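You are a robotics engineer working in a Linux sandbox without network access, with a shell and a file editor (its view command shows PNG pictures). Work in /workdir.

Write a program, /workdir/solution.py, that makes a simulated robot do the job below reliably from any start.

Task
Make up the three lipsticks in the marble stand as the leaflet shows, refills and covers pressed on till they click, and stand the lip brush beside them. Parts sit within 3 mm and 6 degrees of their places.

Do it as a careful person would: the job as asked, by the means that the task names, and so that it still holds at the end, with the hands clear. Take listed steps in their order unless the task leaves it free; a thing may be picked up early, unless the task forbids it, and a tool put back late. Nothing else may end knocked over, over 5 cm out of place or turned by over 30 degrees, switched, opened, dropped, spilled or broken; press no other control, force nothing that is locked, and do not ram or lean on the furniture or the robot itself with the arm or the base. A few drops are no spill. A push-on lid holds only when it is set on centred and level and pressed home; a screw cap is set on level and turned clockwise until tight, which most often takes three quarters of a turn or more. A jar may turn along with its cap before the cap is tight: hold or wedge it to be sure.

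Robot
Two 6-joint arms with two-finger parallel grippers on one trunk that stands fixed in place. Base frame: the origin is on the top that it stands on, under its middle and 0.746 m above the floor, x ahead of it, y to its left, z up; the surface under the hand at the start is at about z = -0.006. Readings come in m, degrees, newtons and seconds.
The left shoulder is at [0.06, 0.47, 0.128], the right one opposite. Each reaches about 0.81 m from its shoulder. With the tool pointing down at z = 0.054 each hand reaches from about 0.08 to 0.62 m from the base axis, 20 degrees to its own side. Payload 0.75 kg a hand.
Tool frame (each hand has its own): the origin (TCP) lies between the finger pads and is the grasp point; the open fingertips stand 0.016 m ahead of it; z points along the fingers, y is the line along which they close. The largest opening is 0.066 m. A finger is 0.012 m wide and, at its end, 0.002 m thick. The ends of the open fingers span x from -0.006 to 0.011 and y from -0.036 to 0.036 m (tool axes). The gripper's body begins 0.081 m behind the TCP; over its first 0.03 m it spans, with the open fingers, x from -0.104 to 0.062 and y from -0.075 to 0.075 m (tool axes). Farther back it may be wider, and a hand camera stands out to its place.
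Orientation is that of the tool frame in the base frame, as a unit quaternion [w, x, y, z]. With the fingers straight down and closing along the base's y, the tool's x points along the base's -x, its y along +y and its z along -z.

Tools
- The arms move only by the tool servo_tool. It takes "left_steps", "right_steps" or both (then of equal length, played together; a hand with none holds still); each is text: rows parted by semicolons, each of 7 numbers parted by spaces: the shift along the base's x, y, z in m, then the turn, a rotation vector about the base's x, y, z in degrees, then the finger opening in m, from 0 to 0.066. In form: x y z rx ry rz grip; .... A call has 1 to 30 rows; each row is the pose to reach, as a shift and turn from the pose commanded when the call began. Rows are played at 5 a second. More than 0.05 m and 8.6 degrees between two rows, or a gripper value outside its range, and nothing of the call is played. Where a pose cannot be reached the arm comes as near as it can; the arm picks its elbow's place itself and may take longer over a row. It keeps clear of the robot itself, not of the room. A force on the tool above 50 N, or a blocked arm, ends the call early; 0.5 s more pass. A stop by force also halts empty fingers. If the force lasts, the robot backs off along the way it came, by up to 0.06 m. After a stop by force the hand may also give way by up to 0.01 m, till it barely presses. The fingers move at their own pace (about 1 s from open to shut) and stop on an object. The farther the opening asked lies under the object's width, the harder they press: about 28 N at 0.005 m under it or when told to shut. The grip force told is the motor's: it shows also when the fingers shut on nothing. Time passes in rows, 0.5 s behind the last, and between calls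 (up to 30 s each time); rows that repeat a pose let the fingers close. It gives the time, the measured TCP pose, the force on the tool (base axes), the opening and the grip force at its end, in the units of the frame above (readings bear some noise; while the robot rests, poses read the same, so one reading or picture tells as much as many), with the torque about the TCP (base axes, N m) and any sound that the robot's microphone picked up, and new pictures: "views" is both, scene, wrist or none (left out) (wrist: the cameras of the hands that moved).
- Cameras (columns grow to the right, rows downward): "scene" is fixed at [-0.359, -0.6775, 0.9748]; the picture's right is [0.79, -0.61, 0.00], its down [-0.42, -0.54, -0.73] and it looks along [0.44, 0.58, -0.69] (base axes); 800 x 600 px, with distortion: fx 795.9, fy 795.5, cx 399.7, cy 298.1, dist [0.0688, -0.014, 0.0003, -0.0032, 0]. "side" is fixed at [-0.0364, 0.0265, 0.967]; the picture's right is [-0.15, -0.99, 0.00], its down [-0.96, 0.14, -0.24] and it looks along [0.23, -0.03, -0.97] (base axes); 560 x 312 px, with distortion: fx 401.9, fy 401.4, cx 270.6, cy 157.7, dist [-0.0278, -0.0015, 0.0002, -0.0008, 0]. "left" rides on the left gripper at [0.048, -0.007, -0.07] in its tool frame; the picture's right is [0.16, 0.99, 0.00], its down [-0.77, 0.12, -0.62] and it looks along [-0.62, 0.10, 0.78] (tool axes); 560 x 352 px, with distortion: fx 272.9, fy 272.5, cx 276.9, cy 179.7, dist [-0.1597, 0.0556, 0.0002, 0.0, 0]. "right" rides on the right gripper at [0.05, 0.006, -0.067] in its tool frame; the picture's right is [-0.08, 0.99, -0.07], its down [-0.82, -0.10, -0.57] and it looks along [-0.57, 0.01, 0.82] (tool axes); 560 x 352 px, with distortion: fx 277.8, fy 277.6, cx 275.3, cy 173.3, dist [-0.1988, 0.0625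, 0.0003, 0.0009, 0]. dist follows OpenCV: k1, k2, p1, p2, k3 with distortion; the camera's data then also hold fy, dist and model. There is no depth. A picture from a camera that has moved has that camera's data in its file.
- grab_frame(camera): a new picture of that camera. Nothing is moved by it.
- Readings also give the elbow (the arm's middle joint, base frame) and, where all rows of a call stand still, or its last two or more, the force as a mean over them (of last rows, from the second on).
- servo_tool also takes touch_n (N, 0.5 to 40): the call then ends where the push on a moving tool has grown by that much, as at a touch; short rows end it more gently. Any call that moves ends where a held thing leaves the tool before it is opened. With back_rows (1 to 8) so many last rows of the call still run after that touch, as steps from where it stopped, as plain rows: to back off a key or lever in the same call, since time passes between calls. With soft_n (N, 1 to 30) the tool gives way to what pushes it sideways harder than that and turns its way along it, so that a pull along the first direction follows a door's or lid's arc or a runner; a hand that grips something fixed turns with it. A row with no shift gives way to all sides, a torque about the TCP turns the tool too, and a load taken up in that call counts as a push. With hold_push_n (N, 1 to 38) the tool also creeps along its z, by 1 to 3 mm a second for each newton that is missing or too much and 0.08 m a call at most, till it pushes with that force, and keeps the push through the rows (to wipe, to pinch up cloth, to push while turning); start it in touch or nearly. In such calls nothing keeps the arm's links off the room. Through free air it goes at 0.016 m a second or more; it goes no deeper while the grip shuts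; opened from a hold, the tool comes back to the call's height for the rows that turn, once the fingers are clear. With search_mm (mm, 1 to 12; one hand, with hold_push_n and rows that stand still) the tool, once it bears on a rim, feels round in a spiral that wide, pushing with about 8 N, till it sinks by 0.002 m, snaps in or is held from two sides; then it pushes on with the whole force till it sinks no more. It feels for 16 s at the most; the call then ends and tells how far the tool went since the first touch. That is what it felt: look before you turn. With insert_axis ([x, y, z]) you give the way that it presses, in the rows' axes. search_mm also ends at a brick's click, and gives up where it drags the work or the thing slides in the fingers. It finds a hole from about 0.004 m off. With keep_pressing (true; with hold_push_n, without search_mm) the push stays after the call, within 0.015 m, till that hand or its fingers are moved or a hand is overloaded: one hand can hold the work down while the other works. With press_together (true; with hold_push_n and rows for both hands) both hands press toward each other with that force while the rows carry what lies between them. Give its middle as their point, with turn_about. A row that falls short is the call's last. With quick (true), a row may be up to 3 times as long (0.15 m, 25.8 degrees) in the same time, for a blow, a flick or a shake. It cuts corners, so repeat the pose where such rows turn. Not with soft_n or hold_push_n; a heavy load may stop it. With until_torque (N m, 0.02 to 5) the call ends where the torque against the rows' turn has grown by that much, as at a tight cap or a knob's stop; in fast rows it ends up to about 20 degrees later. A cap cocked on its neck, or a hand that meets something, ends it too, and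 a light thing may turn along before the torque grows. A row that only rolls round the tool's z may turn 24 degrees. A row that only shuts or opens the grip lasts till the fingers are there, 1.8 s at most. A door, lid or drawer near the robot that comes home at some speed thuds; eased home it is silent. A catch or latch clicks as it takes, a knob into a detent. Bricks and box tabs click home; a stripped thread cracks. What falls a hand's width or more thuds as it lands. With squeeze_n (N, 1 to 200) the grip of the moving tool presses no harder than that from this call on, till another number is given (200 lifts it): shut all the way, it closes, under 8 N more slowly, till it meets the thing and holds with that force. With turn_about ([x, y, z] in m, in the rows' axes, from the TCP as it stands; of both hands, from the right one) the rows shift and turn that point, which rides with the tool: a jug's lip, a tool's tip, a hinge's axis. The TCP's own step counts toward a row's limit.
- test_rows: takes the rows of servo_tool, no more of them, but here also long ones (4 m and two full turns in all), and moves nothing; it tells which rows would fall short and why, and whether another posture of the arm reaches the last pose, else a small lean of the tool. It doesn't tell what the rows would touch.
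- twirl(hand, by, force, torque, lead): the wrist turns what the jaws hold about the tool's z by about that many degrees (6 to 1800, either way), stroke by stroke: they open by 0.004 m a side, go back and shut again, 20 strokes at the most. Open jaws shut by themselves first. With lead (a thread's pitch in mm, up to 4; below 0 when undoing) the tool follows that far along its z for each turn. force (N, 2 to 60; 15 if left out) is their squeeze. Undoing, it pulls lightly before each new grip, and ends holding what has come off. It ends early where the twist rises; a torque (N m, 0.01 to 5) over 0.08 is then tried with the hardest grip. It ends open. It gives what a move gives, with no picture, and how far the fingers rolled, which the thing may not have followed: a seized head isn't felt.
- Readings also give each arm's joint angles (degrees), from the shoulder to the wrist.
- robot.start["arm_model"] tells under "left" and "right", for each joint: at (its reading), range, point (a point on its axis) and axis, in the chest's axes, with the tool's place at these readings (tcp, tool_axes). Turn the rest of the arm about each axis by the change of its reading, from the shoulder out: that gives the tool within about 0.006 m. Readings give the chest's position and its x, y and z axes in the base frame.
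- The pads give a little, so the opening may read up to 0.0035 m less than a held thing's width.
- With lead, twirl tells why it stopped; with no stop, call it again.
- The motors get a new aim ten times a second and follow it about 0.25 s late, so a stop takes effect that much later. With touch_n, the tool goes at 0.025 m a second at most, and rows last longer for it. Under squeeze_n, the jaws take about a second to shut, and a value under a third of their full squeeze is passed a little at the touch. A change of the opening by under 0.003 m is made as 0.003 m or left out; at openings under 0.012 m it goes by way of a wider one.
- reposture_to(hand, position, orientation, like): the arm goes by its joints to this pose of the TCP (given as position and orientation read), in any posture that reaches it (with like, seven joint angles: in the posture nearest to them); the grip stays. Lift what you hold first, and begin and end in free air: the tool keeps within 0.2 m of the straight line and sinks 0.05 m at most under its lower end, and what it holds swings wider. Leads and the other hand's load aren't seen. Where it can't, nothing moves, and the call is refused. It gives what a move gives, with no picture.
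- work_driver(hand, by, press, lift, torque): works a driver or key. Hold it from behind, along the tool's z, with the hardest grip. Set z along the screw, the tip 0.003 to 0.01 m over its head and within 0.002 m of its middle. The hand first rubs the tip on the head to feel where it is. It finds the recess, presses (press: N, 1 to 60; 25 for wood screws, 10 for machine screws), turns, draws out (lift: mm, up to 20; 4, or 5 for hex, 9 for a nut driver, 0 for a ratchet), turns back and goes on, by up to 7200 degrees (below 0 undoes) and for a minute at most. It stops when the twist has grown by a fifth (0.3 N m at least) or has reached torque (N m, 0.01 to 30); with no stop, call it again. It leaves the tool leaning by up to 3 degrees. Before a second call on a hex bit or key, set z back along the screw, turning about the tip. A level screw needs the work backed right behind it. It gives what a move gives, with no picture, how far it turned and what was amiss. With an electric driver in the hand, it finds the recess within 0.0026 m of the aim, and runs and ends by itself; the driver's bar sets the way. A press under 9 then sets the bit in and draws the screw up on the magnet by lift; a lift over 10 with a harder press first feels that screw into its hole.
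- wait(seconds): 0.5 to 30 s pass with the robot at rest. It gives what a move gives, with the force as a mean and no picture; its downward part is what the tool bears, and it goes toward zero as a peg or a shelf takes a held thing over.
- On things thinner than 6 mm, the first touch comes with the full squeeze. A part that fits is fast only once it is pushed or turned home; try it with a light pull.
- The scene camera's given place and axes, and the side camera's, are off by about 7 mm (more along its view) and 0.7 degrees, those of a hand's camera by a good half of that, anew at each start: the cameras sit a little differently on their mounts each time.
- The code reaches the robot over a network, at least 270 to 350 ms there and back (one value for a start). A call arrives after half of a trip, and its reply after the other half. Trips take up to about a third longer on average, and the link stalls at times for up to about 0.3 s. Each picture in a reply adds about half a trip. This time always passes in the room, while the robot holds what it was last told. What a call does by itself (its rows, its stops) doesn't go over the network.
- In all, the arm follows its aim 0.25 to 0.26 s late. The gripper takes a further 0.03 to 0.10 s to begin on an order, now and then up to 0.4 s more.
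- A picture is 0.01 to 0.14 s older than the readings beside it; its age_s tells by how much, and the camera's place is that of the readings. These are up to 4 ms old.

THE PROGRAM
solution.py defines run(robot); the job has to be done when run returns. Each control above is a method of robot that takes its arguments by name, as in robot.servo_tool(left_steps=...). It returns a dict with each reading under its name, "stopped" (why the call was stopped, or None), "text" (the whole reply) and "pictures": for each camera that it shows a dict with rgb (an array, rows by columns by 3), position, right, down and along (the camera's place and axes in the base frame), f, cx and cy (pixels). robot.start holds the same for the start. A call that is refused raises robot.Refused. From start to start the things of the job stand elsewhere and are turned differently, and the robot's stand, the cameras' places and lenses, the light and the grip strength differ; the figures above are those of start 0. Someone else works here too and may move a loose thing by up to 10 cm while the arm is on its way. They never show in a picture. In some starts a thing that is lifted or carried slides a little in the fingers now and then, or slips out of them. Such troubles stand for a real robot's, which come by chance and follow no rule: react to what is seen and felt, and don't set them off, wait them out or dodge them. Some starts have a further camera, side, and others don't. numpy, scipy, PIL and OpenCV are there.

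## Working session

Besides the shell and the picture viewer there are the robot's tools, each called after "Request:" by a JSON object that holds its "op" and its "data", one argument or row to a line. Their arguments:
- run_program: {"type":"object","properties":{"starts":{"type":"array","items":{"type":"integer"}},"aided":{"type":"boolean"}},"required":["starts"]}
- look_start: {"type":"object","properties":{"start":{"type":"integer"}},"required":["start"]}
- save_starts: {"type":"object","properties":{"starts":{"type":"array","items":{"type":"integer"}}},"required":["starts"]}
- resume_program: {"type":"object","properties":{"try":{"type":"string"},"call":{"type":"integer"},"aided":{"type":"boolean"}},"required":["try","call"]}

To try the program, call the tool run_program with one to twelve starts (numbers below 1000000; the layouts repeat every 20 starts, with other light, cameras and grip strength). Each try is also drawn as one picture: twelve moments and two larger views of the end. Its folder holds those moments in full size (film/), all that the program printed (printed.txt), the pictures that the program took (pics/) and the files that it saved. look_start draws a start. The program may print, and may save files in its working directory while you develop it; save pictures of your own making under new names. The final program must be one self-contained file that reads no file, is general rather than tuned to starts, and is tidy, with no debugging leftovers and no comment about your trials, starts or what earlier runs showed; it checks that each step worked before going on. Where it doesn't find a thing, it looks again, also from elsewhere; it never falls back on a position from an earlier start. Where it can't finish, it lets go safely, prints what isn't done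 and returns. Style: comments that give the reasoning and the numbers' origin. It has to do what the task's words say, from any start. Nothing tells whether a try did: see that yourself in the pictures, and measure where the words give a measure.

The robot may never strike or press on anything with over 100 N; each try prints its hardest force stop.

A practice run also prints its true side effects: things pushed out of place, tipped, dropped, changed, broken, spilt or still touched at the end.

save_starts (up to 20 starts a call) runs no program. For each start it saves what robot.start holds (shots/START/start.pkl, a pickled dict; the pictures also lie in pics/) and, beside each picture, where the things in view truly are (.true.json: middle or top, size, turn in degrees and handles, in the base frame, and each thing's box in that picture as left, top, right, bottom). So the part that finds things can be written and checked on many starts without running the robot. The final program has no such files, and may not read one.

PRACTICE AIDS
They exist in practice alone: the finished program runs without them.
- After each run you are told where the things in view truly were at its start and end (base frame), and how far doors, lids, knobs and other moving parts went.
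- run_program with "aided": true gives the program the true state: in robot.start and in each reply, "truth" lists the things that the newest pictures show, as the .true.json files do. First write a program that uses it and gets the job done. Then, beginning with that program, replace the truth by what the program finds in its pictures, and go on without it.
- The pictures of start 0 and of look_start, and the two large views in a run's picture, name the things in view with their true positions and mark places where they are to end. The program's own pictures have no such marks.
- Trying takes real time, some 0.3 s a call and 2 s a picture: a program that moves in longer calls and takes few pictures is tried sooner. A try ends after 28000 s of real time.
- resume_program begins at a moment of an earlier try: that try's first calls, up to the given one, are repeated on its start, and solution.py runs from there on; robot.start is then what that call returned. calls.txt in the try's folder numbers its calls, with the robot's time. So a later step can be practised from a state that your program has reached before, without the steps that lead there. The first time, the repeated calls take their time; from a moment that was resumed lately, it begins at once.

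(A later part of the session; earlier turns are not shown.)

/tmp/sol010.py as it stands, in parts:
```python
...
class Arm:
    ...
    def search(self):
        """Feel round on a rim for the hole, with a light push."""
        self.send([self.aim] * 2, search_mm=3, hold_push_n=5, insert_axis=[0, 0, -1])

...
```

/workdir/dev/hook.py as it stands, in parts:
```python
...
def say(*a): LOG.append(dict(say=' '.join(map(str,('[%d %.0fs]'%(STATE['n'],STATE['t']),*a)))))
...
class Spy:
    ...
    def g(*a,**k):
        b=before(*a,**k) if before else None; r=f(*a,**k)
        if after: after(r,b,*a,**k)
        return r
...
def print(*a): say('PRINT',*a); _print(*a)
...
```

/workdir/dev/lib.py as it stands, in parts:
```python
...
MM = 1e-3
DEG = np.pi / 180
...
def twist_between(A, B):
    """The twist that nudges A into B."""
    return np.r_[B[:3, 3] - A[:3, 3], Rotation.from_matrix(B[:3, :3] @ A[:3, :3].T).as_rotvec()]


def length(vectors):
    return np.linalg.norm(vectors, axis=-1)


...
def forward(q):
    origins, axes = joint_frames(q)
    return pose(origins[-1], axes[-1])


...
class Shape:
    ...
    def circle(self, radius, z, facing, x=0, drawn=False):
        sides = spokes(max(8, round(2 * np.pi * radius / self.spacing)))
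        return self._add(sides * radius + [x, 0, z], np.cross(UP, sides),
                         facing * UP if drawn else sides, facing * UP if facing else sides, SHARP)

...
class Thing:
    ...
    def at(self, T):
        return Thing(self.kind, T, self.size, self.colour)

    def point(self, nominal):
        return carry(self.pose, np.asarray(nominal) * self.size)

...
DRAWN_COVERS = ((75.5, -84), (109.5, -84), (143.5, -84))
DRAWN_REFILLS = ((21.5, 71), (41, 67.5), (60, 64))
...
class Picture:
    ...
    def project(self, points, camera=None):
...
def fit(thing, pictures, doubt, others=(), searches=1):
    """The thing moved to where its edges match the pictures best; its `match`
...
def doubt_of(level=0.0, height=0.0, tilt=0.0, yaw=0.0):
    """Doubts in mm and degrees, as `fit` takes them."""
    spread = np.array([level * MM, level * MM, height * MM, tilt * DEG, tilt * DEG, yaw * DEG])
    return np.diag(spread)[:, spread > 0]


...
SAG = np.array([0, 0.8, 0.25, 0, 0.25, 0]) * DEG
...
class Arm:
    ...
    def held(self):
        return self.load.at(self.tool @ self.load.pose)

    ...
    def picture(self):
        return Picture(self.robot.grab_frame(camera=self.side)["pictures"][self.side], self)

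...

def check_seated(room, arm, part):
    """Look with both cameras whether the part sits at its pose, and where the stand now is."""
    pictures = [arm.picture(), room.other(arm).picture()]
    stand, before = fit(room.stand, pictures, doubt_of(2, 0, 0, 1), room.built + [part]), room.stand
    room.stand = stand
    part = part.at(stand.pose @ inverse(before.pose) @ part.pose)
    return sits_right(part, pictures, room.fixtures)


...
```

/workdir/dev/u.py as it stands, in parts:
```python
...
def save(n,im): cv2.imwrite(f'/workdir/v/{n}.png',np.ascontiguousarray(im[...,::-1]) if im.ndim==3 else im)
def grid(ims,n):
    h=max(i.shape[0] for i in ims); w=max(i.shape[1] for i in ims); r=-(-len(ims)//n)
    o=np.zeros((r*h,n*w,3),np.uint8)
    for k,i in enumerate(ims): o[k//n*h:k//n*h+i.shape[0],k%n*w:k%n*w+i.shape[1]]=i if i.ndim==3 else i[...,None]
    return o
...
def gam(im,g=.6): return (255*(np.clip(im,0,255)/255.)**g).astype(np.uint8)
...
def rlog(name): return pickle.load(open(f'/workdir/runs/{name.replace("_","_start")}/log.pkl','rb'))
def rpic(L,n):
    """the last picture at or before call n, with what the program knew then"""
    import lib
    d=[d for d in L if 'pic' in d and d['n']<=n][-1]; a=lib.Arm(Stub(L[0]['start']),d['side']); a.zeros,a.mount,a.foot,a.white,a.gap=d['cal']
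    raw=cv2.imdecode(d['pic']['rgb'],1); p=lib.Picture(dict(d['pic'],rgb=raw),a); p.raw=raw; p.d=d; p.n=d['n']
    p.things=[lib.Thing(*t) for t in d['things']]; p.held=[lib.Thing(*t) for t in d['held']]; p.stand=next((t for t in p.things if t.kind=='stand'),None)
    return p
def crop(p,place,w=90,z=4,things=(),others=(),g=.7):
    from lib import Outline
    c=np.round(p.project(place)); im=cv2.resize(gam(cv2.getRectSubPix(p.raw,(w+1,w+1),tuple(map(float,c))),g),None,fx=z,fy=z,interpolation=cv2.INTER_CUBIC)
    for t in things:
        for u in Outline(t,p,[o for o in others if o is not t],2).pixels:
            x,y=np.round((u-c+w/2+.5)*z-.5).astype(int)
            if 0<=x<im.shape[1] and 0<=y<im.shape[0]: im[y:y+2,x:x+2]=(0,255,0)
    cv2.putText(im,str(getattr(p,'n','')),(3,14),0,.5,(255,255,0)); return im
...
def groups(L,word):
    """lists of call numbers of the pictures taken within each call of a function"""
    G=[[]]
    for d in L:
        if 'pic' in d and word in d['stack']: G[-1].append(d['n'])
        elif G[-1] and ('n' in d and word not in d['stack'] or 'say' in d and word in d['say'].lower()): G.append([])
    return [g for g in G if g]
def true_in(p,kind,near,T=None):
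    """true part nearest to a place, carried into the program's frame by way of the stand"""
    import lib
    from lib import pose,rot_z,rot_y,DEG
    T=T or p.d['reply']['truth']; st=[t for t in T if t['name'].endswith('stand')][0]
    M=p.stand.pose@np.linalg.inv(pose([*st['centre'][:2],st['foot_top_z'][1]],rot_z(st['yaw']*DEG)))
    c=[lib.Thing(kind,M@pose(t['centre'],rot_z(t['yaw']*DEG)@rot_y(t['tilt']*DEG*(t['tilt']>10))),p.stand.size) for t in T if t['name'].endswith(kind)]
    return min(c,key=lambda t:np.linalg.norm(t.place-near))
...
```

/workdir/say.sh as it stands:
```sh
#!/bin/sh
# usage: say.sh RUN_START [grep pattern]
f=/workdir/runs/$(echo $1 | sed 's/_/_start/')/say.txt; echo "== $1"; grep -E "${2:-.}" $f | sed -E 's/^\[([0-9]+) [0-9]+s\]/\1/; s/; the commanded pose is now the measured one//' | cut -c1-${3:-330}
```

```bash
cd /workdir/dev; cat > snaps.py <<'E'
import sys; from u import *
for run in sys.argv[1:]:
    L=rlog(run); seq=[]; T=[]
    for d in L:
        if 'reply' in d:
            tr=d['reply'].get('truth') or []
            if d['name']=='grab_frame' and 'check_seated' in d['stack']: T=tr
        if 'say' in d and 'DONE' in d['say']:
            st=[t for t in T if 'stand' in t['name']]
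            if not st: continue
            s=st[0]['size'][0]/.17; out=[]
            for t in T:
                if t['name'].endswith(('refill','cover')):
                    for c in T:
                        if c['name'].endswith('case') and np.linalg.norm(np.subtract(c['centre'],t['centre'])[:2])<.004: out.append('%s%.2f'%(t['name'][9],(t['centre'][2]-c['centre'][2])/s*1e3))
            if out: seq.append(' '.join(out))
    print(run,'%.3f'%s,' | '.join(seq[:4]+seq[-1:]))
print(t)
E
python snaps.py 012_0 012_7 012_18 012_8 012_1 012_17; cd ..; for s in 0 1 4 6 8 9 12 14 17 18; do echo "== $s"; grep -A1 SOUND runs/012_start$s/say.txt | grep sink | awk '{print $4,$(NF-5),$(NF-4),$(NF-3),$(NF-2),$(NF-1),$NF}' | sed 's/True//; s/\[[-0-9.]* [-0-9.]* /[/g' | tr '\n' ';'; echo; done
```

```text
012_0 1.018 r31.45 | r31.45 r29.48 | r31.45 r29.48 r29.48 | r29.48 c37.34 r29.48 r29.48 | r29.48 c37.34 r29.48 c36.36 r29.48 c36.36
012_7 1.024 r30.29 | r30.29 r30.29 | r30.29 r30.29 | r30.29 r30.29 r30.29 | r30.29 r30.29 r30.29
012_18 0.988 r31.37 | r31.37 r29.35 | r31.37 r29.35 r29.35 | r31.37 c36.43 r29.35 r29.35 | r31.37 c36.43 r29.35 c36.43 r29.35 c36.43
012_8 1.024 r30.29 | r30.29 r30.29 | r30.29 r30.29 r30.29 | r30.29 c37.13 r30.29 r30.29 | r30.29 c37.13 r30.29 c37.13 r30.29 c37.13
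012_1 1.076 r30.66 | r30.66 r30.66 | r30.66 r30.66 r30.66 | r30.66 c37.16 r30.66 r30.66 | r30.66 c37.16 r30.66 c37.16 r30.66 c37.16
012_17 1.076 r30.66 | r30.66 r30.66 | r30.66 r30.66 r30.66 | r30.66 c37.16 r30.66 r30.66 | r30.66 c37.16 r30.66 c37.16 r30.66 c37.16
{'name': 'lipstick leaflet', 'centre': [0.506, -0.059, 0.124], 'size': [0.42, 0.193, 0.265], 'yaw': -98.0, 'tilt': 0, 'foot_top_z': [-0.009, 0.257]}
== 0
 P[1.8]F10 P[0.5]F17; P[1.9]F8 P[0.6]F16; P[1.5]F14 P[0.5]F15; P[-0.4]F23 P[-2.9]F28; P[-0.9]F25 P[-2.4]F29;
== 1
 [1.7]F4 P[0.5]F9; P[1.9]F9 P[0.8]F18; [1.5]F3 P[0.4]F7; P[1.1]F22 P[0.7]F23; P[1.2]F20 P[-0.1]F24; P[0.9]F21 P[-0.6]F25;
== 4
 [1.4]F9 P[0.6]F11; [1.5]F4 P[-0.1]F11; P[1.5]F11 P[0.4]F16; P[0.6]F25 P[-0.6]F29; P[1.7]F23 P[0.8]F31; P[1.1]F24 P[0.3]F30;
== 6
 P[-0.1]F12 P[-1.3]F20; P[1.4]F11 P[0.4]F16; P[1.1]F24 P[-0.0]F28; [1.6]F5 P[0.6]F12; [2.1]F6 P[1.2]F7; [1.8]F5 P[0.7]F11;
== 8
 P[1.6]F18 P[0.8]F22; P[1.9]F21 P[0.9]F26; P[0.8]F16 P[-0.1]F23; P[1.2]F24 P[-0.3]F32; P[0.9]F22 P[-0.3]F30; P[1.4]F19 P[0.2]F25;
== 9
 [4.3]F1 [0.2]F11; [3.1]F1 [-0.4]F7; P[1.2]F6 P[0.1]F13; P[0.1]F24 P[-0.5]F29; P[1.1]F29 P[-0.5]F34; P[1.2]F19 P[0.1]F24;
== 12
 P[2.1]F20 P[1.2]F25; P[1.8]F19 P[0.8]F23; P[0.8]F18 P[-0.1]F23; P[1.1]F12 P[0.6]F18; P[1.0]F16 P[0.1]F21; P[1.8]F10 P[1.0]F17;
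== 14
 P[0.6]F24 P[-0.4]F30; P[1.0]F20 P[-0.2]F27; P[0.4]F25 P[-0.3]F30; P[0.7]F12 P[-0.2]F17; P[1.1]F18 P[-0.1]F23; P[1.2]F18 P[-0.1]F25;
== 17
 P[2.1]F12 P[1.0]F20; P[1.2]F18 P[-0.1]F24; P[1.5]F9 P[0.2]F16; P[0.9]F24 P[-0.0]F27; P[0.9]F24 P[-0.1]F29; P[1.1]F18 P[-0.0]F25;
== 18
 P[1.4]F14 P[0.2]F19; P[0.5]F12 P[-0.8]F17; P[0.9]F10 P[0.2]F16; P[0.9]F14 P[-0.4]F20; P[1.1]F16 P[-0.2]F20; P[0.8]F17 P[-0.1]F22;
```

```bash
cd /workdir/dev; python - <<'E'
from u import *
L=rlog('012_7')
for d in L:
    if 'pic' in d and 578<=d['n']<=592: print(d['n'],[(t['name'][9:],t['centre']) for t in d['reply']['truth'] if t['name'].endswith(('case','refill')) and abs(t['centre'][0]-.172)<.02])
print([d['say'] for d in L if 'say' in d and 'SOUND' in d['say']])
print([k for k in L[0]['start']])
t=L[0]['start'].get('text',''); print(t[:100], '...', t[-300:])
ws=set()
for d in L:
    if 'reply' in d:
        for l in d['reply']['text'].split('\n'): ws.add(l.split(':')[0][:40])
print(ws)
E
grep -c . ../runs/012_start7/calls.txt; grep -i -m3 'heard\|snap\|sound' ../runs/012_start7/calls.txt ../runs/012_start8/calls.txt | cut -c1-200
```

```text
582 [('case', [0.176, 0.08, 0.031]), ('refill', [0.176, 0.081, 0.108])]
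584 [('case', [0.176, 0.08, 0.031]), ('refill', [0.177, 0.078, 0.105])]
585 [('case', [0.176, 0.08, 0.031]), ('refill', [0.177, 0.078, 0.105])]
589 [('case', [0.176, 0.08, 0.031]), ('refill', [0.175, 0.08, 0.085])]
590 [('case', [0.176, 0.08, 0.031]), ('refill', [0.175, 0.08, 0.085])]
[]
['stopped', 'text', 't', 'left_position', 'left_orientation', 'left_force', 'left_moment', 'left_finger_gap', 'left_gripper_force', 'left_joint angles', 'left_elbow', 'right_position', 'right_orientation', 'right_force', 'right_moment', 'right_finger_gap', 'right_gripper_force', 'right_joint angles', 'right_elbow', 'chest position', 'chest axes', 'truth', 'pictures', 'arm_model']
t: 0.0
left_position: [0.3682, 0.1957, 0.2176]
left_orientation: [-0.006, 0.003, 1.0, 0.006]
left_fo ... 0.4, -0.4]
right_moment: [0.01, 0.01, 0.0]
right_finger_gap: 0.0659
right_gripper_force: 0.1
right_joint angles: [61.4, 22.7, 0.0, 55.8, 0.0, 102.5, 61.1]
right_elbow: [0.1423, -0.32, 0.3821]
chest position: [0.0001, 0.0, 0.1279]
chest axes: [[1.0, -0.0005, 0.0], [0.0005, 1.0, 0.0], [0.0, 0.0, 1.0]]
{'right_position', 'left_moment', 'right_orientation', 'chest position', 'right_joint angles', 'right joints allow a turn about the tool', 'chest axes', 'right_mean force', 'left_elbow', 't', 'left_gripper_force', 'left_joint angles', 'right_gripper_force', 'left_orientation', "left joints allow a turn about the tool'", 'taken', 'left_finger_gap', 'right_moment', 'right_finger_gap', 'right_elbow', 'left_position', 'left_mean force', 'left_force', 'right_force'}
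999
```

```bash
cd /workdir; ./say.sh 012_7 'leaflet|inspect|PLAN.*case' 120 | head -14; ls runs/012_start7 runs/012_start7/film; cd dev; python - <<'E'
from u import *
L=rlog('012_7'); g=groups(L,'read_leaflet'); print(g)
P=[rpic(L,g[0][0]),rpic(L,g[1][0]),rpic(L,982),rpic(L,983)]
save('a',grid([gam(p.raw,.8) for p in P],2))
E
```

```text
== 012_7
112 leaflet ('teal', 'navy', 'white')
117 leaflet ('red', 'pink', 'purple')
125 inspect case [168.0 257.1 16.9] 0.62 [0.5 -1.6 0.4] lean 0 (0.07 0.08 0.18)
132 inspect case [208.6 288.9 23.2] 0.78 [-0.2 -0.7 0.3] lean 0 (-0.25 -0.09 0.27)
140 inspect case [248.8 232.5 23.5] 0.51 [-0.1 -0.3 -0.3] lean 0 (0.08 -0.13 0.52)
140 PLAN teal case direct left c1.7 lean 0 -0 w25
176 PLAN navy case direct left c1.7 lean 0 -0 w25
213 PLAN white case direct left c1.9 lean 0 -0 w25
255 inspect refill [432.6 60.1 5.2] 0.75 [-0.1 -0.0 0.0] lean 90 (1.00 0.15 0.21)
263 inspect refill [419.2 137.7 5.6] 0.75 [0.1 -0.9 0.2] lean 90 (0.54 0.10 0.40)
271 inspect refill [381.1 223.0 3.2] 0.75 [-0.2 -2.2 2.4] lean 90 (0.48 0.42 0.18)
411 inspect refill [180.7 85.1 60.3] 0.79 [0.2 -0.2 0.4] lean 0 (1.01 0.05 0.15)
419 inspect refill [380.8 220.6 3.9] 0.78 [0.2 0.1 0.7] lean 90 (0.49 0.46 0.15)
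runs/012_start7:
calls.txt
film
film.png
log.pkl
pics
printed.txt
say.txt
solution.py

runs/012_start7/film:
00_0s.png
01_51s.png
02_107s.png
03_204s.png
04_345s.png
05_542s.png
06_793s.png
07_983s.png
08_1216s.png
09_1578s.png
10_1944s.png
11_2304s.png
[[110, 112, 115, 117]]Traceback (most recent call last):
  File "<stdin>", line 3, in <module>
IndexError: list index out of range
```

View /workdir/v/a.png

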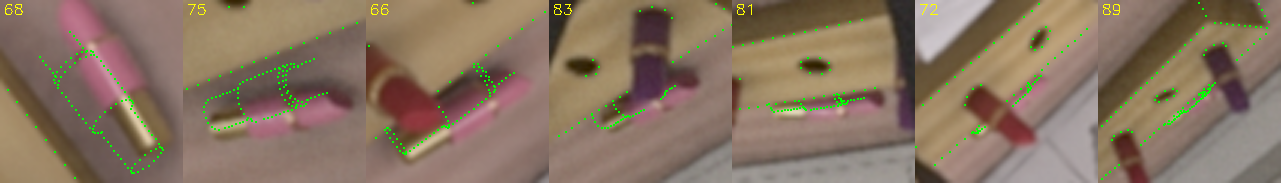

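```bash
cd /workdir/dev; python - <<'E'
from u import *
L=rlog('012_7')
P=[rpic(L,110),rpic(L,115),rpic(L,982),rpic(L,983)]
save('a',grid([gam(p.raw,.8) for p in P],2))
E
```

```text
(no output)
```

View /workdir/v/a.png

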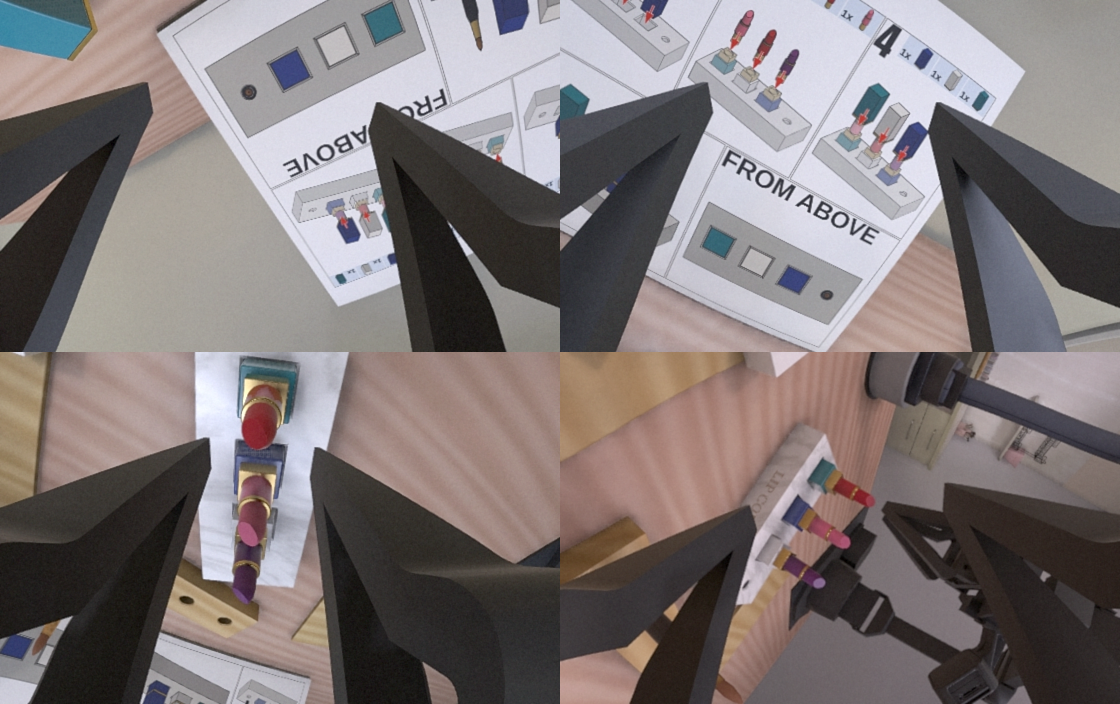

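```bash
cd /workdir; cat src/53_leaflet.py; for s in 0 1 4 6 7 8 9 12 14 17 18; do echo $s $(./say.sh 012_$s 'SURVEY' 40 | sed -n 2p) $(./say.sh 012_$s 'leaflet' 60 | tail -n +2); done; cd dev; cat > leaf.py <<'E'
import sys; from u import *
from lib import *
ims=[]
for run in sys.argv[1:]:
    L=rlog(run); g=sum(groups(L,'read_leaflet'),[])
    says=[d['say'].split('leaflet')[1] for d in L if 'say' in d and '] leaflet' in d['say']]
    row=[]
    for n,pl,t in ((g[0],DRAWN_COVERS,says[0]),(g[-1],DRAWN_REFILLS,says[-1])):
        p=rpic(L,n); lf=fit([t for t in p.things if t.kind=='leaflet'][0],[p],doubt_of(2,2,.5,.5))
        xs,ys=np.arange(-75,75,.8)+pl[1][0],np.arange(35,-35,-.8)+pl[1][1]
        px=p.project(lf.point(np.stack([*np.meshgrid(xs,ys),0*np.meshgrid(xs,ys)[0]],-1)*MM))
        im=gam(cv2.remap(p.raw,px.astype(np.float32),None,1),.8)
        for x,y in pl: cv2.circle(im,(int((x-xs[0])/.8),int((ys[0]-y)/.8)),1,(0,255,0),-1)
        cv2.putText(im,run[4:]+t.replace("'",''),(0,84),0,.4,(255,0,0)); row.append(im)
    ims.append(np.hstack(row))
save('a',grid(ims,3))
E
python leaf.py 012_{0,1,4,6,7,8,9,12,14,17,18}
```

```text
# ---------------------------------------------------------------------------
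# The leaflet
# ---------------------------------------------------------------------------

def spot_leaflet(pictures, table):
    """The leaflet, as a white sheet that faces the robot with wood before and beside its foot."""
    upright = pose(axes=rot_z(-np.pi / 2) @ rot_x(LEAFLET_SLOPE)) @ pose([0, LEAFLET_HALF[1] * MM, 0])
    across = np.arange(-195, 196, 39)
    paper = carry(upright, lattice(across, [-141, -125, -40], [0]) * MM)
    wood = np.r_[lattice([-12, -30], across, [0]), lattice([0, 15, 30, 45], [-230, 230], [0])] * MM
    feet = lattice(np.arange(0.25, 0.65, 0.01), np.arange(-0.3, 0.3, 0.015), [table])
    whites = [whiteness(p.rgb / p.white).astype(np.float32) - 0.4 for p in pictures]
    best = (-np.inf,)
    for yaw in np.arange(-24, 25, 3) * DEG:
        scores = 0
        for picture, white in zip(pictures, whites):
            for sign, points in ((1, paper), (-1, wood)):
                pixels = picture.project(feet[:, None] + points @ rot_z(yaw).T)
                scores += sign * sample(white * picture.clear, pixels, cv2.BORDER_CONSTANT).sum(1)
        best = max(best, (scores.max(), yaw, scores.argmax()))
    return Thing("leaflet", pose(feet[best[2]], rot_z(best[1])) @ upright)


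def drawn_shades(leaflet, picture, places, half):
    """The ink at these places of the sheet against its paper; None if they are not in sight."""
    span = np.linspace(-half, half, 15)
    spots = np.c_[places, np.zeros(len(places))][:, None] + lattice(span, span, [0])
    inked = picture.project(leaflet.point(spots * MM))
    blank = picture.project(leaflet.point((spots + [0, 25 if places[0][1] > 0 else 43, 0]) * MM))
    if not (picture.shows(inked).all() and picture.shows(blank).all()):
        return None
    paper = np.median(picture.colours(blank), axis=(0, 1))
    # A drawn refill is thin: the fifth of the spot with the least green is its ink.
    return [ink[ink[:, 1] <= np.percentile(ink[:, 1], 20)].mean(0) / paper
            for ink in picture.colours(inked)]
0 115 SURVEY stand 0.68 leaf 0.70 rack 0.5 120 leaflet ('navy', 'white', 'teal') 127 leaflet ('pink', 'red', 'purple')
1 110 SURVEY stand 0.73 leaf 0.70 rack 0.7 116 leaflet ('navy', 'white', 'teal') 120 leaflet ('pink', 'red', 'purple')
4 109 SURVEY stand 0.59 leaf 0.69 rack 0.5 116 leaflet ('teal', 'white', 'navy') 123 leaflet ('red', 'purple', 'pink')
6 109 SURVEY stand 0.56 leaf 0.70 rack 0.5 115 leaflet ('teal', 'white', 'navy') 119 leaflet ('pink', 'red', 'purple')
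7 107 SURVEY stand 0.68 leaf 0.45 rack 0.6 112 leaflet ('teal', 'navy', 'white') 117 leaflet ('red', 'pink', 'purple')
8 107 SURVEY stand 0.69 leaf 0.69 rack 0.5 113 leaflet ('navy', 'white', 'teal') 117 leaflet ('red', 'pink', 'purple')
9 106 SURVEY stand 0.68 leaf 0.65 rack 0.5 113 leaflet ('teal', 'white', 'navy') 117 leaflet ('purple', 'red', 'pink')
12 130 SURVEY stand 0.71 leaf 0.69 rack 0.6 134 leaflet ('navy', 'white', 'teal') 138 leaflet ('pink', 'red', 'purple')
14 125 SURVEY stand 0.57 leaf 0.70 rack 0.5 130 leaflet ('navy', 'white', 'teal') 136 leaflet ('pink', 'red', 'purple')
17 117 SURVEY stand 0.68 leaf 0.70 rack 0.6 122 leaflet ('teal', 'white', 'navy') 126 leaflet ('red', 'purple', 'pink')
18 105 SURVEY stand 0.76 leaf 0.72 rack 0.6 114 leaflet ('navy', 'white', 'teal') 118 leaflet ('pink', 'red', 'purple')
```

View /workdir/v/a.png

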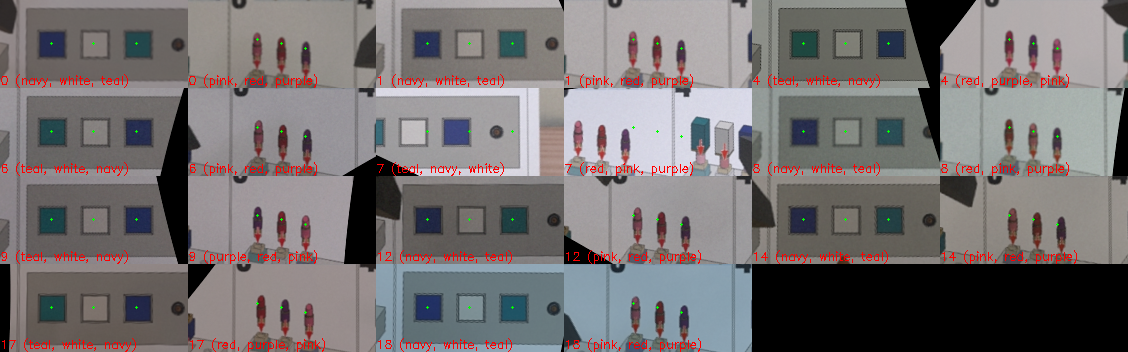

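```bash
cd /workdir; cat src/20_kinematics.py | head -68; cd dev; python - <<'E'
from u import *
from lib import *
np.set_printoptions(precision=1)
L=rlog('012_2')
for d in L:
    if d.get('side')=='right' and 'aim' in d and d['n']<19: print(d['n'],d['joints']/DEG,twist_between(forward(d['joints']-SAG),forward(d['aim']))/np.repeat([MM,DEG],3))
for r in (0,1,4,6,7,8,9,12,14,17,18):
    L=rlog('012_%d'%r); A=[]
    for d,e in zip(L,L[1:]):
        if 'aim' in d and 'follow' in d['stack']:
            rows=d['args'][d['side']+'_steps'].split(';')
            if len(rows)<20: A.append([d['n'],*twist_between(forward(d['joints']-SAG),forward(d['aim']))/np.repeat([MM,DEG],3),abs(d['joints']-SAG-d['aim']).max()/DEG])
    A=np.array(A); print(r,length(A[:,1:4]).max().round(1),length(A[:,4:7]).max().round(1),A[:,7].max().round(1),np.median(length(A[:,1:4])).round(1))
E
```

```text
# ---------------------------------------------------------------------------
# Kinematics. Joints: waist, shoulder, elbow, forearm roll, wrist, tool roll.
# ---------------------------------------------------------------------------

# Link lengths and joint ranges follow from robot.start["arm_model"]. The ranges
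# are narrowed to keep off the stops, the stretched elbow (11 degrees) and the
# straight wrist, where small moves of the tool need large ones of the joints.
UPPER_ARM = np.array([0.05955, 0.0, 0.3])
FOREARM = 0.3
HAND = 0.1997
JOINT_LOW = np.array([-130, -90, 22, -110, 14, -169]) * DEG
JOINT_HIGH = np.array([130, 66, 165, 110, 122, 169]) * DEG


def joint_frames(q):
    """The origin and axes behind each joint, measured from the shoulder."""
    waist = rot_z(q[0])
    upper = waist @ rot_y(q[1])
    fore = upper @ rot_y(q[2])
    rolled = fore @ rot_z(q[3])
    bent = rolled @ rot_y(q[4])
    elbow = upper @ UPPER_ARM
    wrist = elbow + FOREARM * fore[:, 2]
    origins = np.array([0 * elbow, 0 * elbow, elbow, wrist, wrist, wrist + HAND * bent[:, 2]])
    return origins, [waist, upper, fore, rolled, bent, bent @ rot_z(q[5])]


def forward(q):
    origins, axes = joint_frames(q)
    return pose(origins[-1], axes[-1])


def jacobian(q):
    """The tool's twist for each joint's turn, one to a column."""
    origins, axes = joint_frames(q)
    about = np.array([R[:, k] for R, k in zip(axes, (2, 1, 1, 2, 1, 2))])
    return np.c_[np.cross(about, origins[-1] - origins), about].T


def backward(T):
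    """Joint angles (elbow up, wrist bent down) for one or many poses; NaN if too far."""
    R = T[..., :3, :3]
    wrist = T[..., :3, 3] - HAND * R[..., 2]
    upper, crook = length(UPPER_ARM), np.arctan2(UPPER_ARM[0], UPPER_ARM[2])
    cosine = (length(wrist) ** 2 - upper ** 2 - FOREARM ** 2) / (2 * upper * FOREARM)
    bend = np.where(abs(cosine) < 1, np.arccos(np.clip(cosine, -1, 1)), np.nan)
    waist = np.arctan2(wrist[..., 1], wrist[..., 0])
    slope = (np.arctan2(length(wrist[..., :2]), wrist[..., 2])
             - np.arctan2(FOREARM * np.sin(bend), upper + FOREARM * np.cos(bend)))
    out = np.stack([np.cos(waist), np.sin(waist), 0 * waist], -1)
    fore_z = out * np.sin(slope + bend)[..., None] + UP * np.cos(slope + bend)[..., None]
    fore_y = np.cross(UP, out)
    M = np.stack([np.cross(fore_y, fore_z), fore_y, fore_z], -2) @ R
    return np.stack([waist, slope - crook, bend + crook, np.arctan2(M[..., 1, 2], M[..., 0, 2]),
                     np.arccos(np.clip(M[..., 2, 2], -1, 1)),
                     np.arctan2(M[..., 2, 1], -M[..., 2, 0])], -1)


def joint_margin(q):
    """How far the worst joint is inside its range; negative if outside or out of reach."""
    return np.nan_to_num(np.minimum(q - JOINT_LOW, JOINT_HIGH - q).min(-1), nan=-1.0)


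def pointing_down(yaw, tilt=0.0):
    """Tool axes with the camera looking toward `yaw`; `tilt` swings the camera's side up."""
    return rot_z(yaw) @ rot_y(np.pi + tilt)
3 [ -0.1 -25.   99.7  -0.1  98.1  -0.2] [-0.3  0.7 -1.7  0.1  0.2 -0.1]
4 [ 63.1  18.9  51.3  11.7 114.1  16.5] [ 0.3  2.2 -0.6 -0.2  0.3  0. ]
5 [ 63.1  18.9  51.3  11.7 114.1  16.5] [ 0.3  2.2 -0.6 -0.2  0.3  0. ]
7 [ 65.6  25.4  41.9  -1.7  93.3 111.1] [-0.4  0.8  0.8 -0.1 -0.4 -0.2]
8 [ 66.6  26.5  40.6  -6.3  85.8 141.5] [ 1.   2.3  0.6 -0.4 -0.2 -0.1]
10 [ 52.6  12.7  59.2   0.8 105.3  65.2] [-2.8 -4.3  4.   0.3 -0.5  0. ]
12 [  0.4 -25.1 100.1  -0.2  97.9   0.4] [ 0.1 -1.2 -0.1  0.1  0.1  0. ]
13 [ 20.9   8.1  66.3  10.1 105.7 -75.2] [ 0.   1.6 -1.   0.4  0.6  0.3]
14 [  42.2   41.9   33.9   21.8  112.3 -155.6] [ 0.8  1.2  0.7 -0.3  0.5  0.6]
15 [  44.4   44.8   31.3   22.7  112.8 -164. ] [ 1.5  1.7 -0.8 -0.3  0.7  0.3]
16 [  44.2   44.8   31.2   22.8  112.9 -164.1] [ 0.5 -1.5  0.3 -0.1  0.  -0.1]
17 [  44.2   44.8   31.2   22.8  112.9 -164.1] [ 0.2 -1.2  0.3 -0.   0.  -0. ]
18 [  44.2   47.8   23.6   23.7  117.1 -162.2] [-1.1 -1.5  0.3 -0.1 -0.  -0.1]
0 14.9 1.9 3.8 3.8
1 19.5 1.8 2.9 3.4
4 21.0 2.0 3.0 3.5
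6 13.5 1.6 2.8 4.3
7 19.7 1.5 4.0 3.7
8 15.0 1.6 2.6 3.4
9 17.6 1.5 1.7 3.9
12 12.8 1.6 2.5 4.0
14 14.8 1.5 2.1 3.5
17 19.3 2.1 3.2 4.2
18 15.5 1.6 2.4 3.7
```

```bash
cd /workdir; awk -F'[][ ]' '$2>=455 && $2<=660' runs/012_start0/say.txt | cut -c1-250 | sed 's/^\[\([0-9]*\) [0-9]*s\]/\1/' | grep -v inspect
```

```text
463 PLAN navy cover MOVE right c1.5 lean 7 -0 w25
466  look 0.68 [-0.2 -0.0 0.0 -0.0 -0.0 -0.3]
472  gap 23.4 of 24.6
488 PLAN navy cover direct right c3.9 lean 40 50 w25
491  look 0.73 [-0.1 0.5 0.0 0.0 0.0 0.1]
496  gap 23.4 of 24.6
504  gauge 0.31 [1.9 -0.5 1.1 0.3 0.5 0.8] rel [-58.3 -1.6 105.3] t0 true [-59.0 0.0 106.1] y0 t1
516  gauge 0.54 [0.0 -0.5 -0.7 -1.7 -0.4 0.4] rel [-60.2 -0.4 52.8] t2 true [-60.9 1.0 53.1] y-1 t1
523  sink False [0.0 -0.1 11.0]F-3 [-0.5 0.8 8.8]F5 [-0.4 1.0 8.8]F5 [-0.3 1.2 8.8]F7 P[-0.2 1.6 8.4]F12
526  gauge 0.51 [0.2 -0.5 0.1 -1.2 -0.2 0.2] rel [-59.0 0.5 54.8] t1 true [-59.9 2.9 56.0] y-1 t0
531  sink False [-0.1 0.2 11.0]F-0 [-0.4 -0.3 8.8]F4 [-0.4 -0.1 8.8]F5 [-0.4 -0.0 8.8]F4 P[-0.4 0.4 8.5]F14
534  gauge 0.55 [-0.1 0.1 1.1 -0.5 -0.5 0.0] rel [-59.0 0.5 56.3] t1 true [-59.9 2.9 57.0] y-1 t2
539  sink False [-0.3 0.1 11.8]F1 [-0.1 0.2 10.3]F6 [-0.2 0.3 10.3]F5 [0.0 0.5 10.2]F4 P[-0.1 0.5 9.8]F14
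542  gauge 0.55 [0.2 -0.8 -1.0 0.4 -0.0 -0.2] rel [-58.8 -0.8 54.1] t0 true [-59.9 2.0 55.0] y-1 t2
548  sink False [-0.0 0.1 11.7]F0 [-0.2 -0.9 8.9]F4 [-0.3 -0.8 8.9]F6 [-0.1 -0.5 8.8]F8 P[-0.2 -0.7 8.6]F15
551  gauge 0.53 [0.2 -0.4 -0.1 -1.3 -0.2 -0.2] rel [-60.3 -0.2 54.2] t1 true [-61.9 2.0 55.0] y-1 t1
556  sink False [-0.8 -0.6 11.7]F-2 [-0.8 -0.1 9.2]F4 [-0.7 0.2 9.1]F7 [-0.6 0.6 8.9]F7 P[-0.5 0.7 8.7]F14
559  gauge 0.57 [0.0 0.2 0.7 0.1 0.0 0.2] rel [-59.2 0.6 54.6] t0 true [-59.9 2.0 55.0] y-1 t3
565  sink False [0.1 0.2 11.5]F1 [-0.2 -0.8 10.5]F5 [-0.3 -0.5 10.3]F6 [-0.4 -0.4 9.8]F7 P[-0.4 -0.4 9.5]F14
568  gauge 0.52 [0.3 -0.9 -0.3 -1.0 -0.2 0.2] rel [-59.6 -1.0 54.2] t1 true [-60.9 1.0 55.0] y-1 t3
573  sink False [-0.5 -0.4 11.8]F-2 [0.2 0.4 9.5]F2 [0.3 0.4 9.4]F7 [0.3 0.5 9.5]F6 P[0.4 0.7 9.2]F14
573 PRINT Trying again: the navy cover does not go in.
621 SURVEY stand 0.70 leaf 0.66 rack 0.64 br 0.77 co 0.63 co 0.61
631  gauge 0.43 [-0.1 -0.3 -0.7 2.4 -0.0 0.3] rel [-59.6 -2.4 104.4] t3 true [-60.9 2.0 105.1] y-1 t5
641 SOUND heard snap
646  gauge 0.44 [-0.2 -0.5 1.9 -1.6 -2.4 0.7] rel [-62.7 2.2 67.4] t2 true [-63.9 3.9 67.8] y-2 t2
650  sink True [-2.0 0.8 9.3]F13
650  sink True [-2.0 0.8 9.3]F13
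653  sliptest [-1.9 1.0 9.2]F18 P[3.4 -5.9 -25.1]F15 P[3.8 -5.5 -26.0]F16
659  DONE True true [-59.9 1.0 41.3] y0 t0 stand [0.2 -0.8 0.6]
```

```bash
cd /workdir/dev; cat > g.py <<'E'
# show the two gauge pictures ending at call n: raw, program's fit, truth
import sys; from u import *
from lib import *
run=sys.argv[1]; L=rlog(run); ims=[]
for n in map(int,sys.argv[2:]):
    nxt=[d for d in L if d.get('n',0)>n and d.get('load') is not None][0]
    for k in (n-1,n):
        p=rpic(L,k); h=p.held[0]; seen=h.at(p.d['tools'][nxt['side']][0]@nxt['load']); t=true_in(p,h.kind,h.place)
        c=(h.place+[0,0,-.015]); w=int(.1*p.focal[0]/length(c-p.eye)); z=300/(w+1)
        built=[x for x in p.things if x.kind in('stand','case')]
        ims+=[crop(p,c,w,z,g=.55),crop(p,c,w,z,[seen]+built,[seen]+built,g=.55)]
save('a',grid(ims,4))
E
python g.py 012_0 516 526 542
```

```text
(no output)
```

View /workdir/v/a.png

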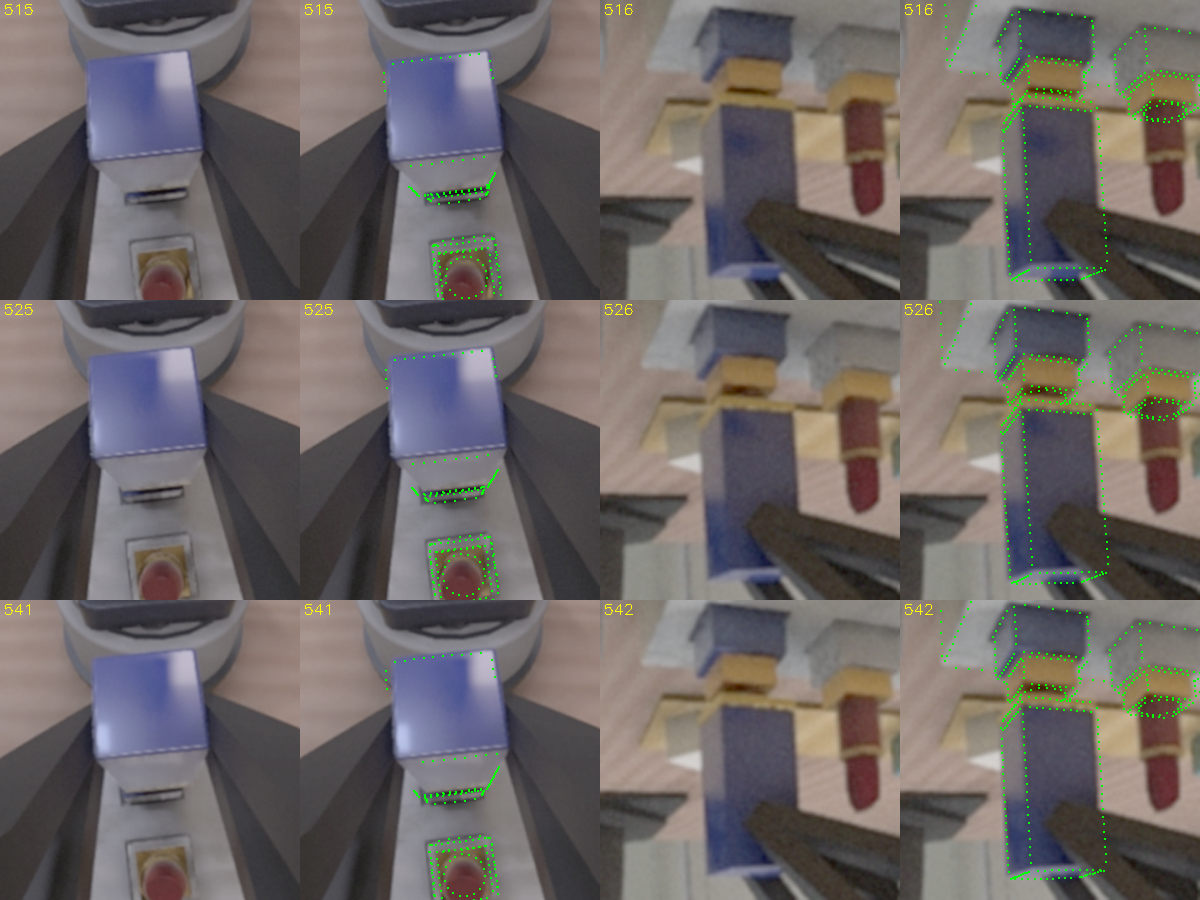

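```bash
cd /workdir/dev; cat > sinks.py <<'E'
import sys,re,numpy as np
E={}
for run in sys.argv[1:]:
    out=[]; kind=''; last=None
    for l in open('../runs/%s/say.txt'%run.replace('_','_start')):
        if 'PLAN' in l and 'direct' in l: kind=l.split()[4]; out.append(' '+kind[:2])
        m=re.search(r'gauge ([\d.]+).*rel \[(.*?)\].*true \[(.*?)\]',l)
        if m: last=np.array(m[2].split(),float)-np.array(m[3].split(),float)
        if ' sink ' in l and last is not None:
            ok='True' in l; out.append('+' if ok else '-'); E.setdefault(kind,[]).append([*last,ok]); last=None
    print(run,''.join(out))
for k,v in E.items(): v=np.array(v); print(k,len(v),v[:,:3].mean(0).round(2),v[:,:3].std(0).round(2),'ok',v[:,3].mean().round(2))
E
python sinks.py 012_{0,1,4,6,7,8,9,12,14,17,18}; cd ..;  awk -F'[][ ]' '$2>=255 && $2<=420 || $2>=750 && $2<=905' runs/012_start1/say.txt | cut -c1-200 | sed 's/^\[\([0-9]*\) [0-9]*s\]/\1/'
```

```text
012_0  ca+ ca+ ca+ re+ re+ re+ co-------+ co------+ co+ br+
012_1  ca+ ca+ ca+ re re+ re+ re+ co+ co+ co+ br+
012_4  ca-+ ca+ ca+ re+ re-+ re-+ co+ co+ co+ co-+ br+
012_6  ca+ ca+ ca+ re+ re+ re+ co-+ co--+ co------+ br+
012_7  ca+ ca+ ca+ re+ re+ re+ re+ re+ re+
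012_8  ca+ ca+ ca+ re-+ re+ re+ co+ co+ co+ br+
012_9  ca+ ca+ ca+ re+ re+ re+ co-+ co+ co+ br+
012_12  ca+ ca+ ca+ re+ re+ re+ co-+ co-+ co--+ br+
012_14  ca+ ca+ ca+ re-----+ re+ re+ co+ co+ co+ br+
012_17  ca+ ca+ ca+ re+ re+ re----+ co+ co+ co--+ br+
012_18  ca+ ca-+ ca-+ re+ re+ re+ co-+ co+ co+ br+
case 36 [-0.21  0.09  0.39] [0.75 0.52 0.52] ok 0.92
refill 48 [-0.28 -0.12  0.56] [0.84 0.64 0.62] ok 0.75
cover 62 [ 0.04 -0.52  0.19] [0.81 0.93 0.65] ok 0.5
brush 10 [-0.43 -0.11  0.84] [0.66 0.48 0.53] ok 1.0
256  sink True [-0.1 -1.0 20.0]F1 [-0.1 0.4 15.7]F1 [0.2 0.1 11.3]F1 [0.2 0.0 6.8]F2 [0.1 0.7 3.2]F2 [0.2 -0.8 0.5]F2
262  DONE True true [23.8 -0.1 2.8] y0 t0 stand [-0.5 -0.4 -0.2]
275 inspect refill [378.2 -49.3 2.1] 0.75 [0.3 0.7 -0.0] lean 90 (0.98 -0.08 0.20)
287 inspect refill [303.8 56.8 2.0] 0.73 [0.4 0.3 0.7] lean 90 (0.47 0.44 0.26)
296 inspect refill [384.3 48.4 2.2] 0.66 [0.4 -0.1 -0.3] lean 90 (0.50 0.06 0.36)
296 PLAN pink refill MOVE left c7.2 lean 10 -11 w16
300  look 0.72 [-0.3 0.0 0.0 -0.0 -0.0 -0.0]
305  gap 14.9 of 16.1
320 inspect pink refill [222.1 198.0 6.4] 0.48 [0.9 0.1 -1.7] lean 90 (0.37 -0.15 0.49)
320 PLAN pink refill direct left c4.5 lean 50 40 w16
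325 PRINT Trying again: the pink refill is no longer where it was.
375 SURVEY stand 0.78 leaf 0.70 rack 0.74 br 0.79 co 0.70 re 0.67 co 0.66 co 0.61 re 0.51 re 0.46
386 inspect refill [378.3 -49.8 1.9] 0.74 [0.5 1.0 0.6] lean 90 (0.83 -0.02 0.19)
396 inspect refill [301.2 56.5 -0.4] 0.71 [3.2 0.6 2.7] lean 90 (0.43 0.33 0.22)
404 inspect refill [222.7 198.1 5.2] 0.73 [-0.4 -0.3 2.7] lean 90 (0.58 0.10 0.40)
404 PLAN purple refill MOVE left c9.2 lean 26 -10 w12
407  look 0.75 [-0.1 -1.3 0.0 0.0 0.0 -0.1]
413 SOUND heard thud
413 PRINT Trying again: the fingers missed the purple refill.
753  DONE True true [-59.5 0.4 39.9] y-3 t0 stand [0.2 -0.0 -0.2]
755 PLAN white cover direct right c7.0 lean 20 -70 w26
759  look 0.87 [-0.1 0.1 0.0 0.0 -0.0 0.4]
764  gap 24.8 of 25.8
772 PRINT Trying again: the white cover can't be made out in the fingers.
820 SURVEY stand 0.75 leaf 0.73 rack 0.72 br 0.70 co 0.69
831 PRINT Trying again: the white cover can't be made out in the fingers.
879 SURVEY stand 0.77 leaf 0.78 rack 0.75 co 0.74 br 0.72
889  gauge 0.33 [0.2 -0.2 0.4 -0.7 -0.3 -0.8] rel [-17.0 -1.3 106.6] t1 true [-17.0 -1.8 105.0] y-1 t0
897  gauge 0.41 [0.3 -0.0 -0.6 0.5 1.1 0.7] rel [-17.8 -0.0 54.1] t1 true [-17.8 0.1 53.0] y1 t1
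902  sink True [0.9 0.1 12.2]F-3 [-0.3 0.3 7.7]F2 [-0.3 0.2 4.9]F1 [-0.6 0.3 2.0]F1 [-0.7 1.1 1.7]F5
905 SOUND heard snap
905  sink True [-0.7 1.1 1.7]F5 P[0.1 1.9 1.6]F12 P[0.8 3.4 1.2]F20 P[0.9 3.2 -0.1]F24
```

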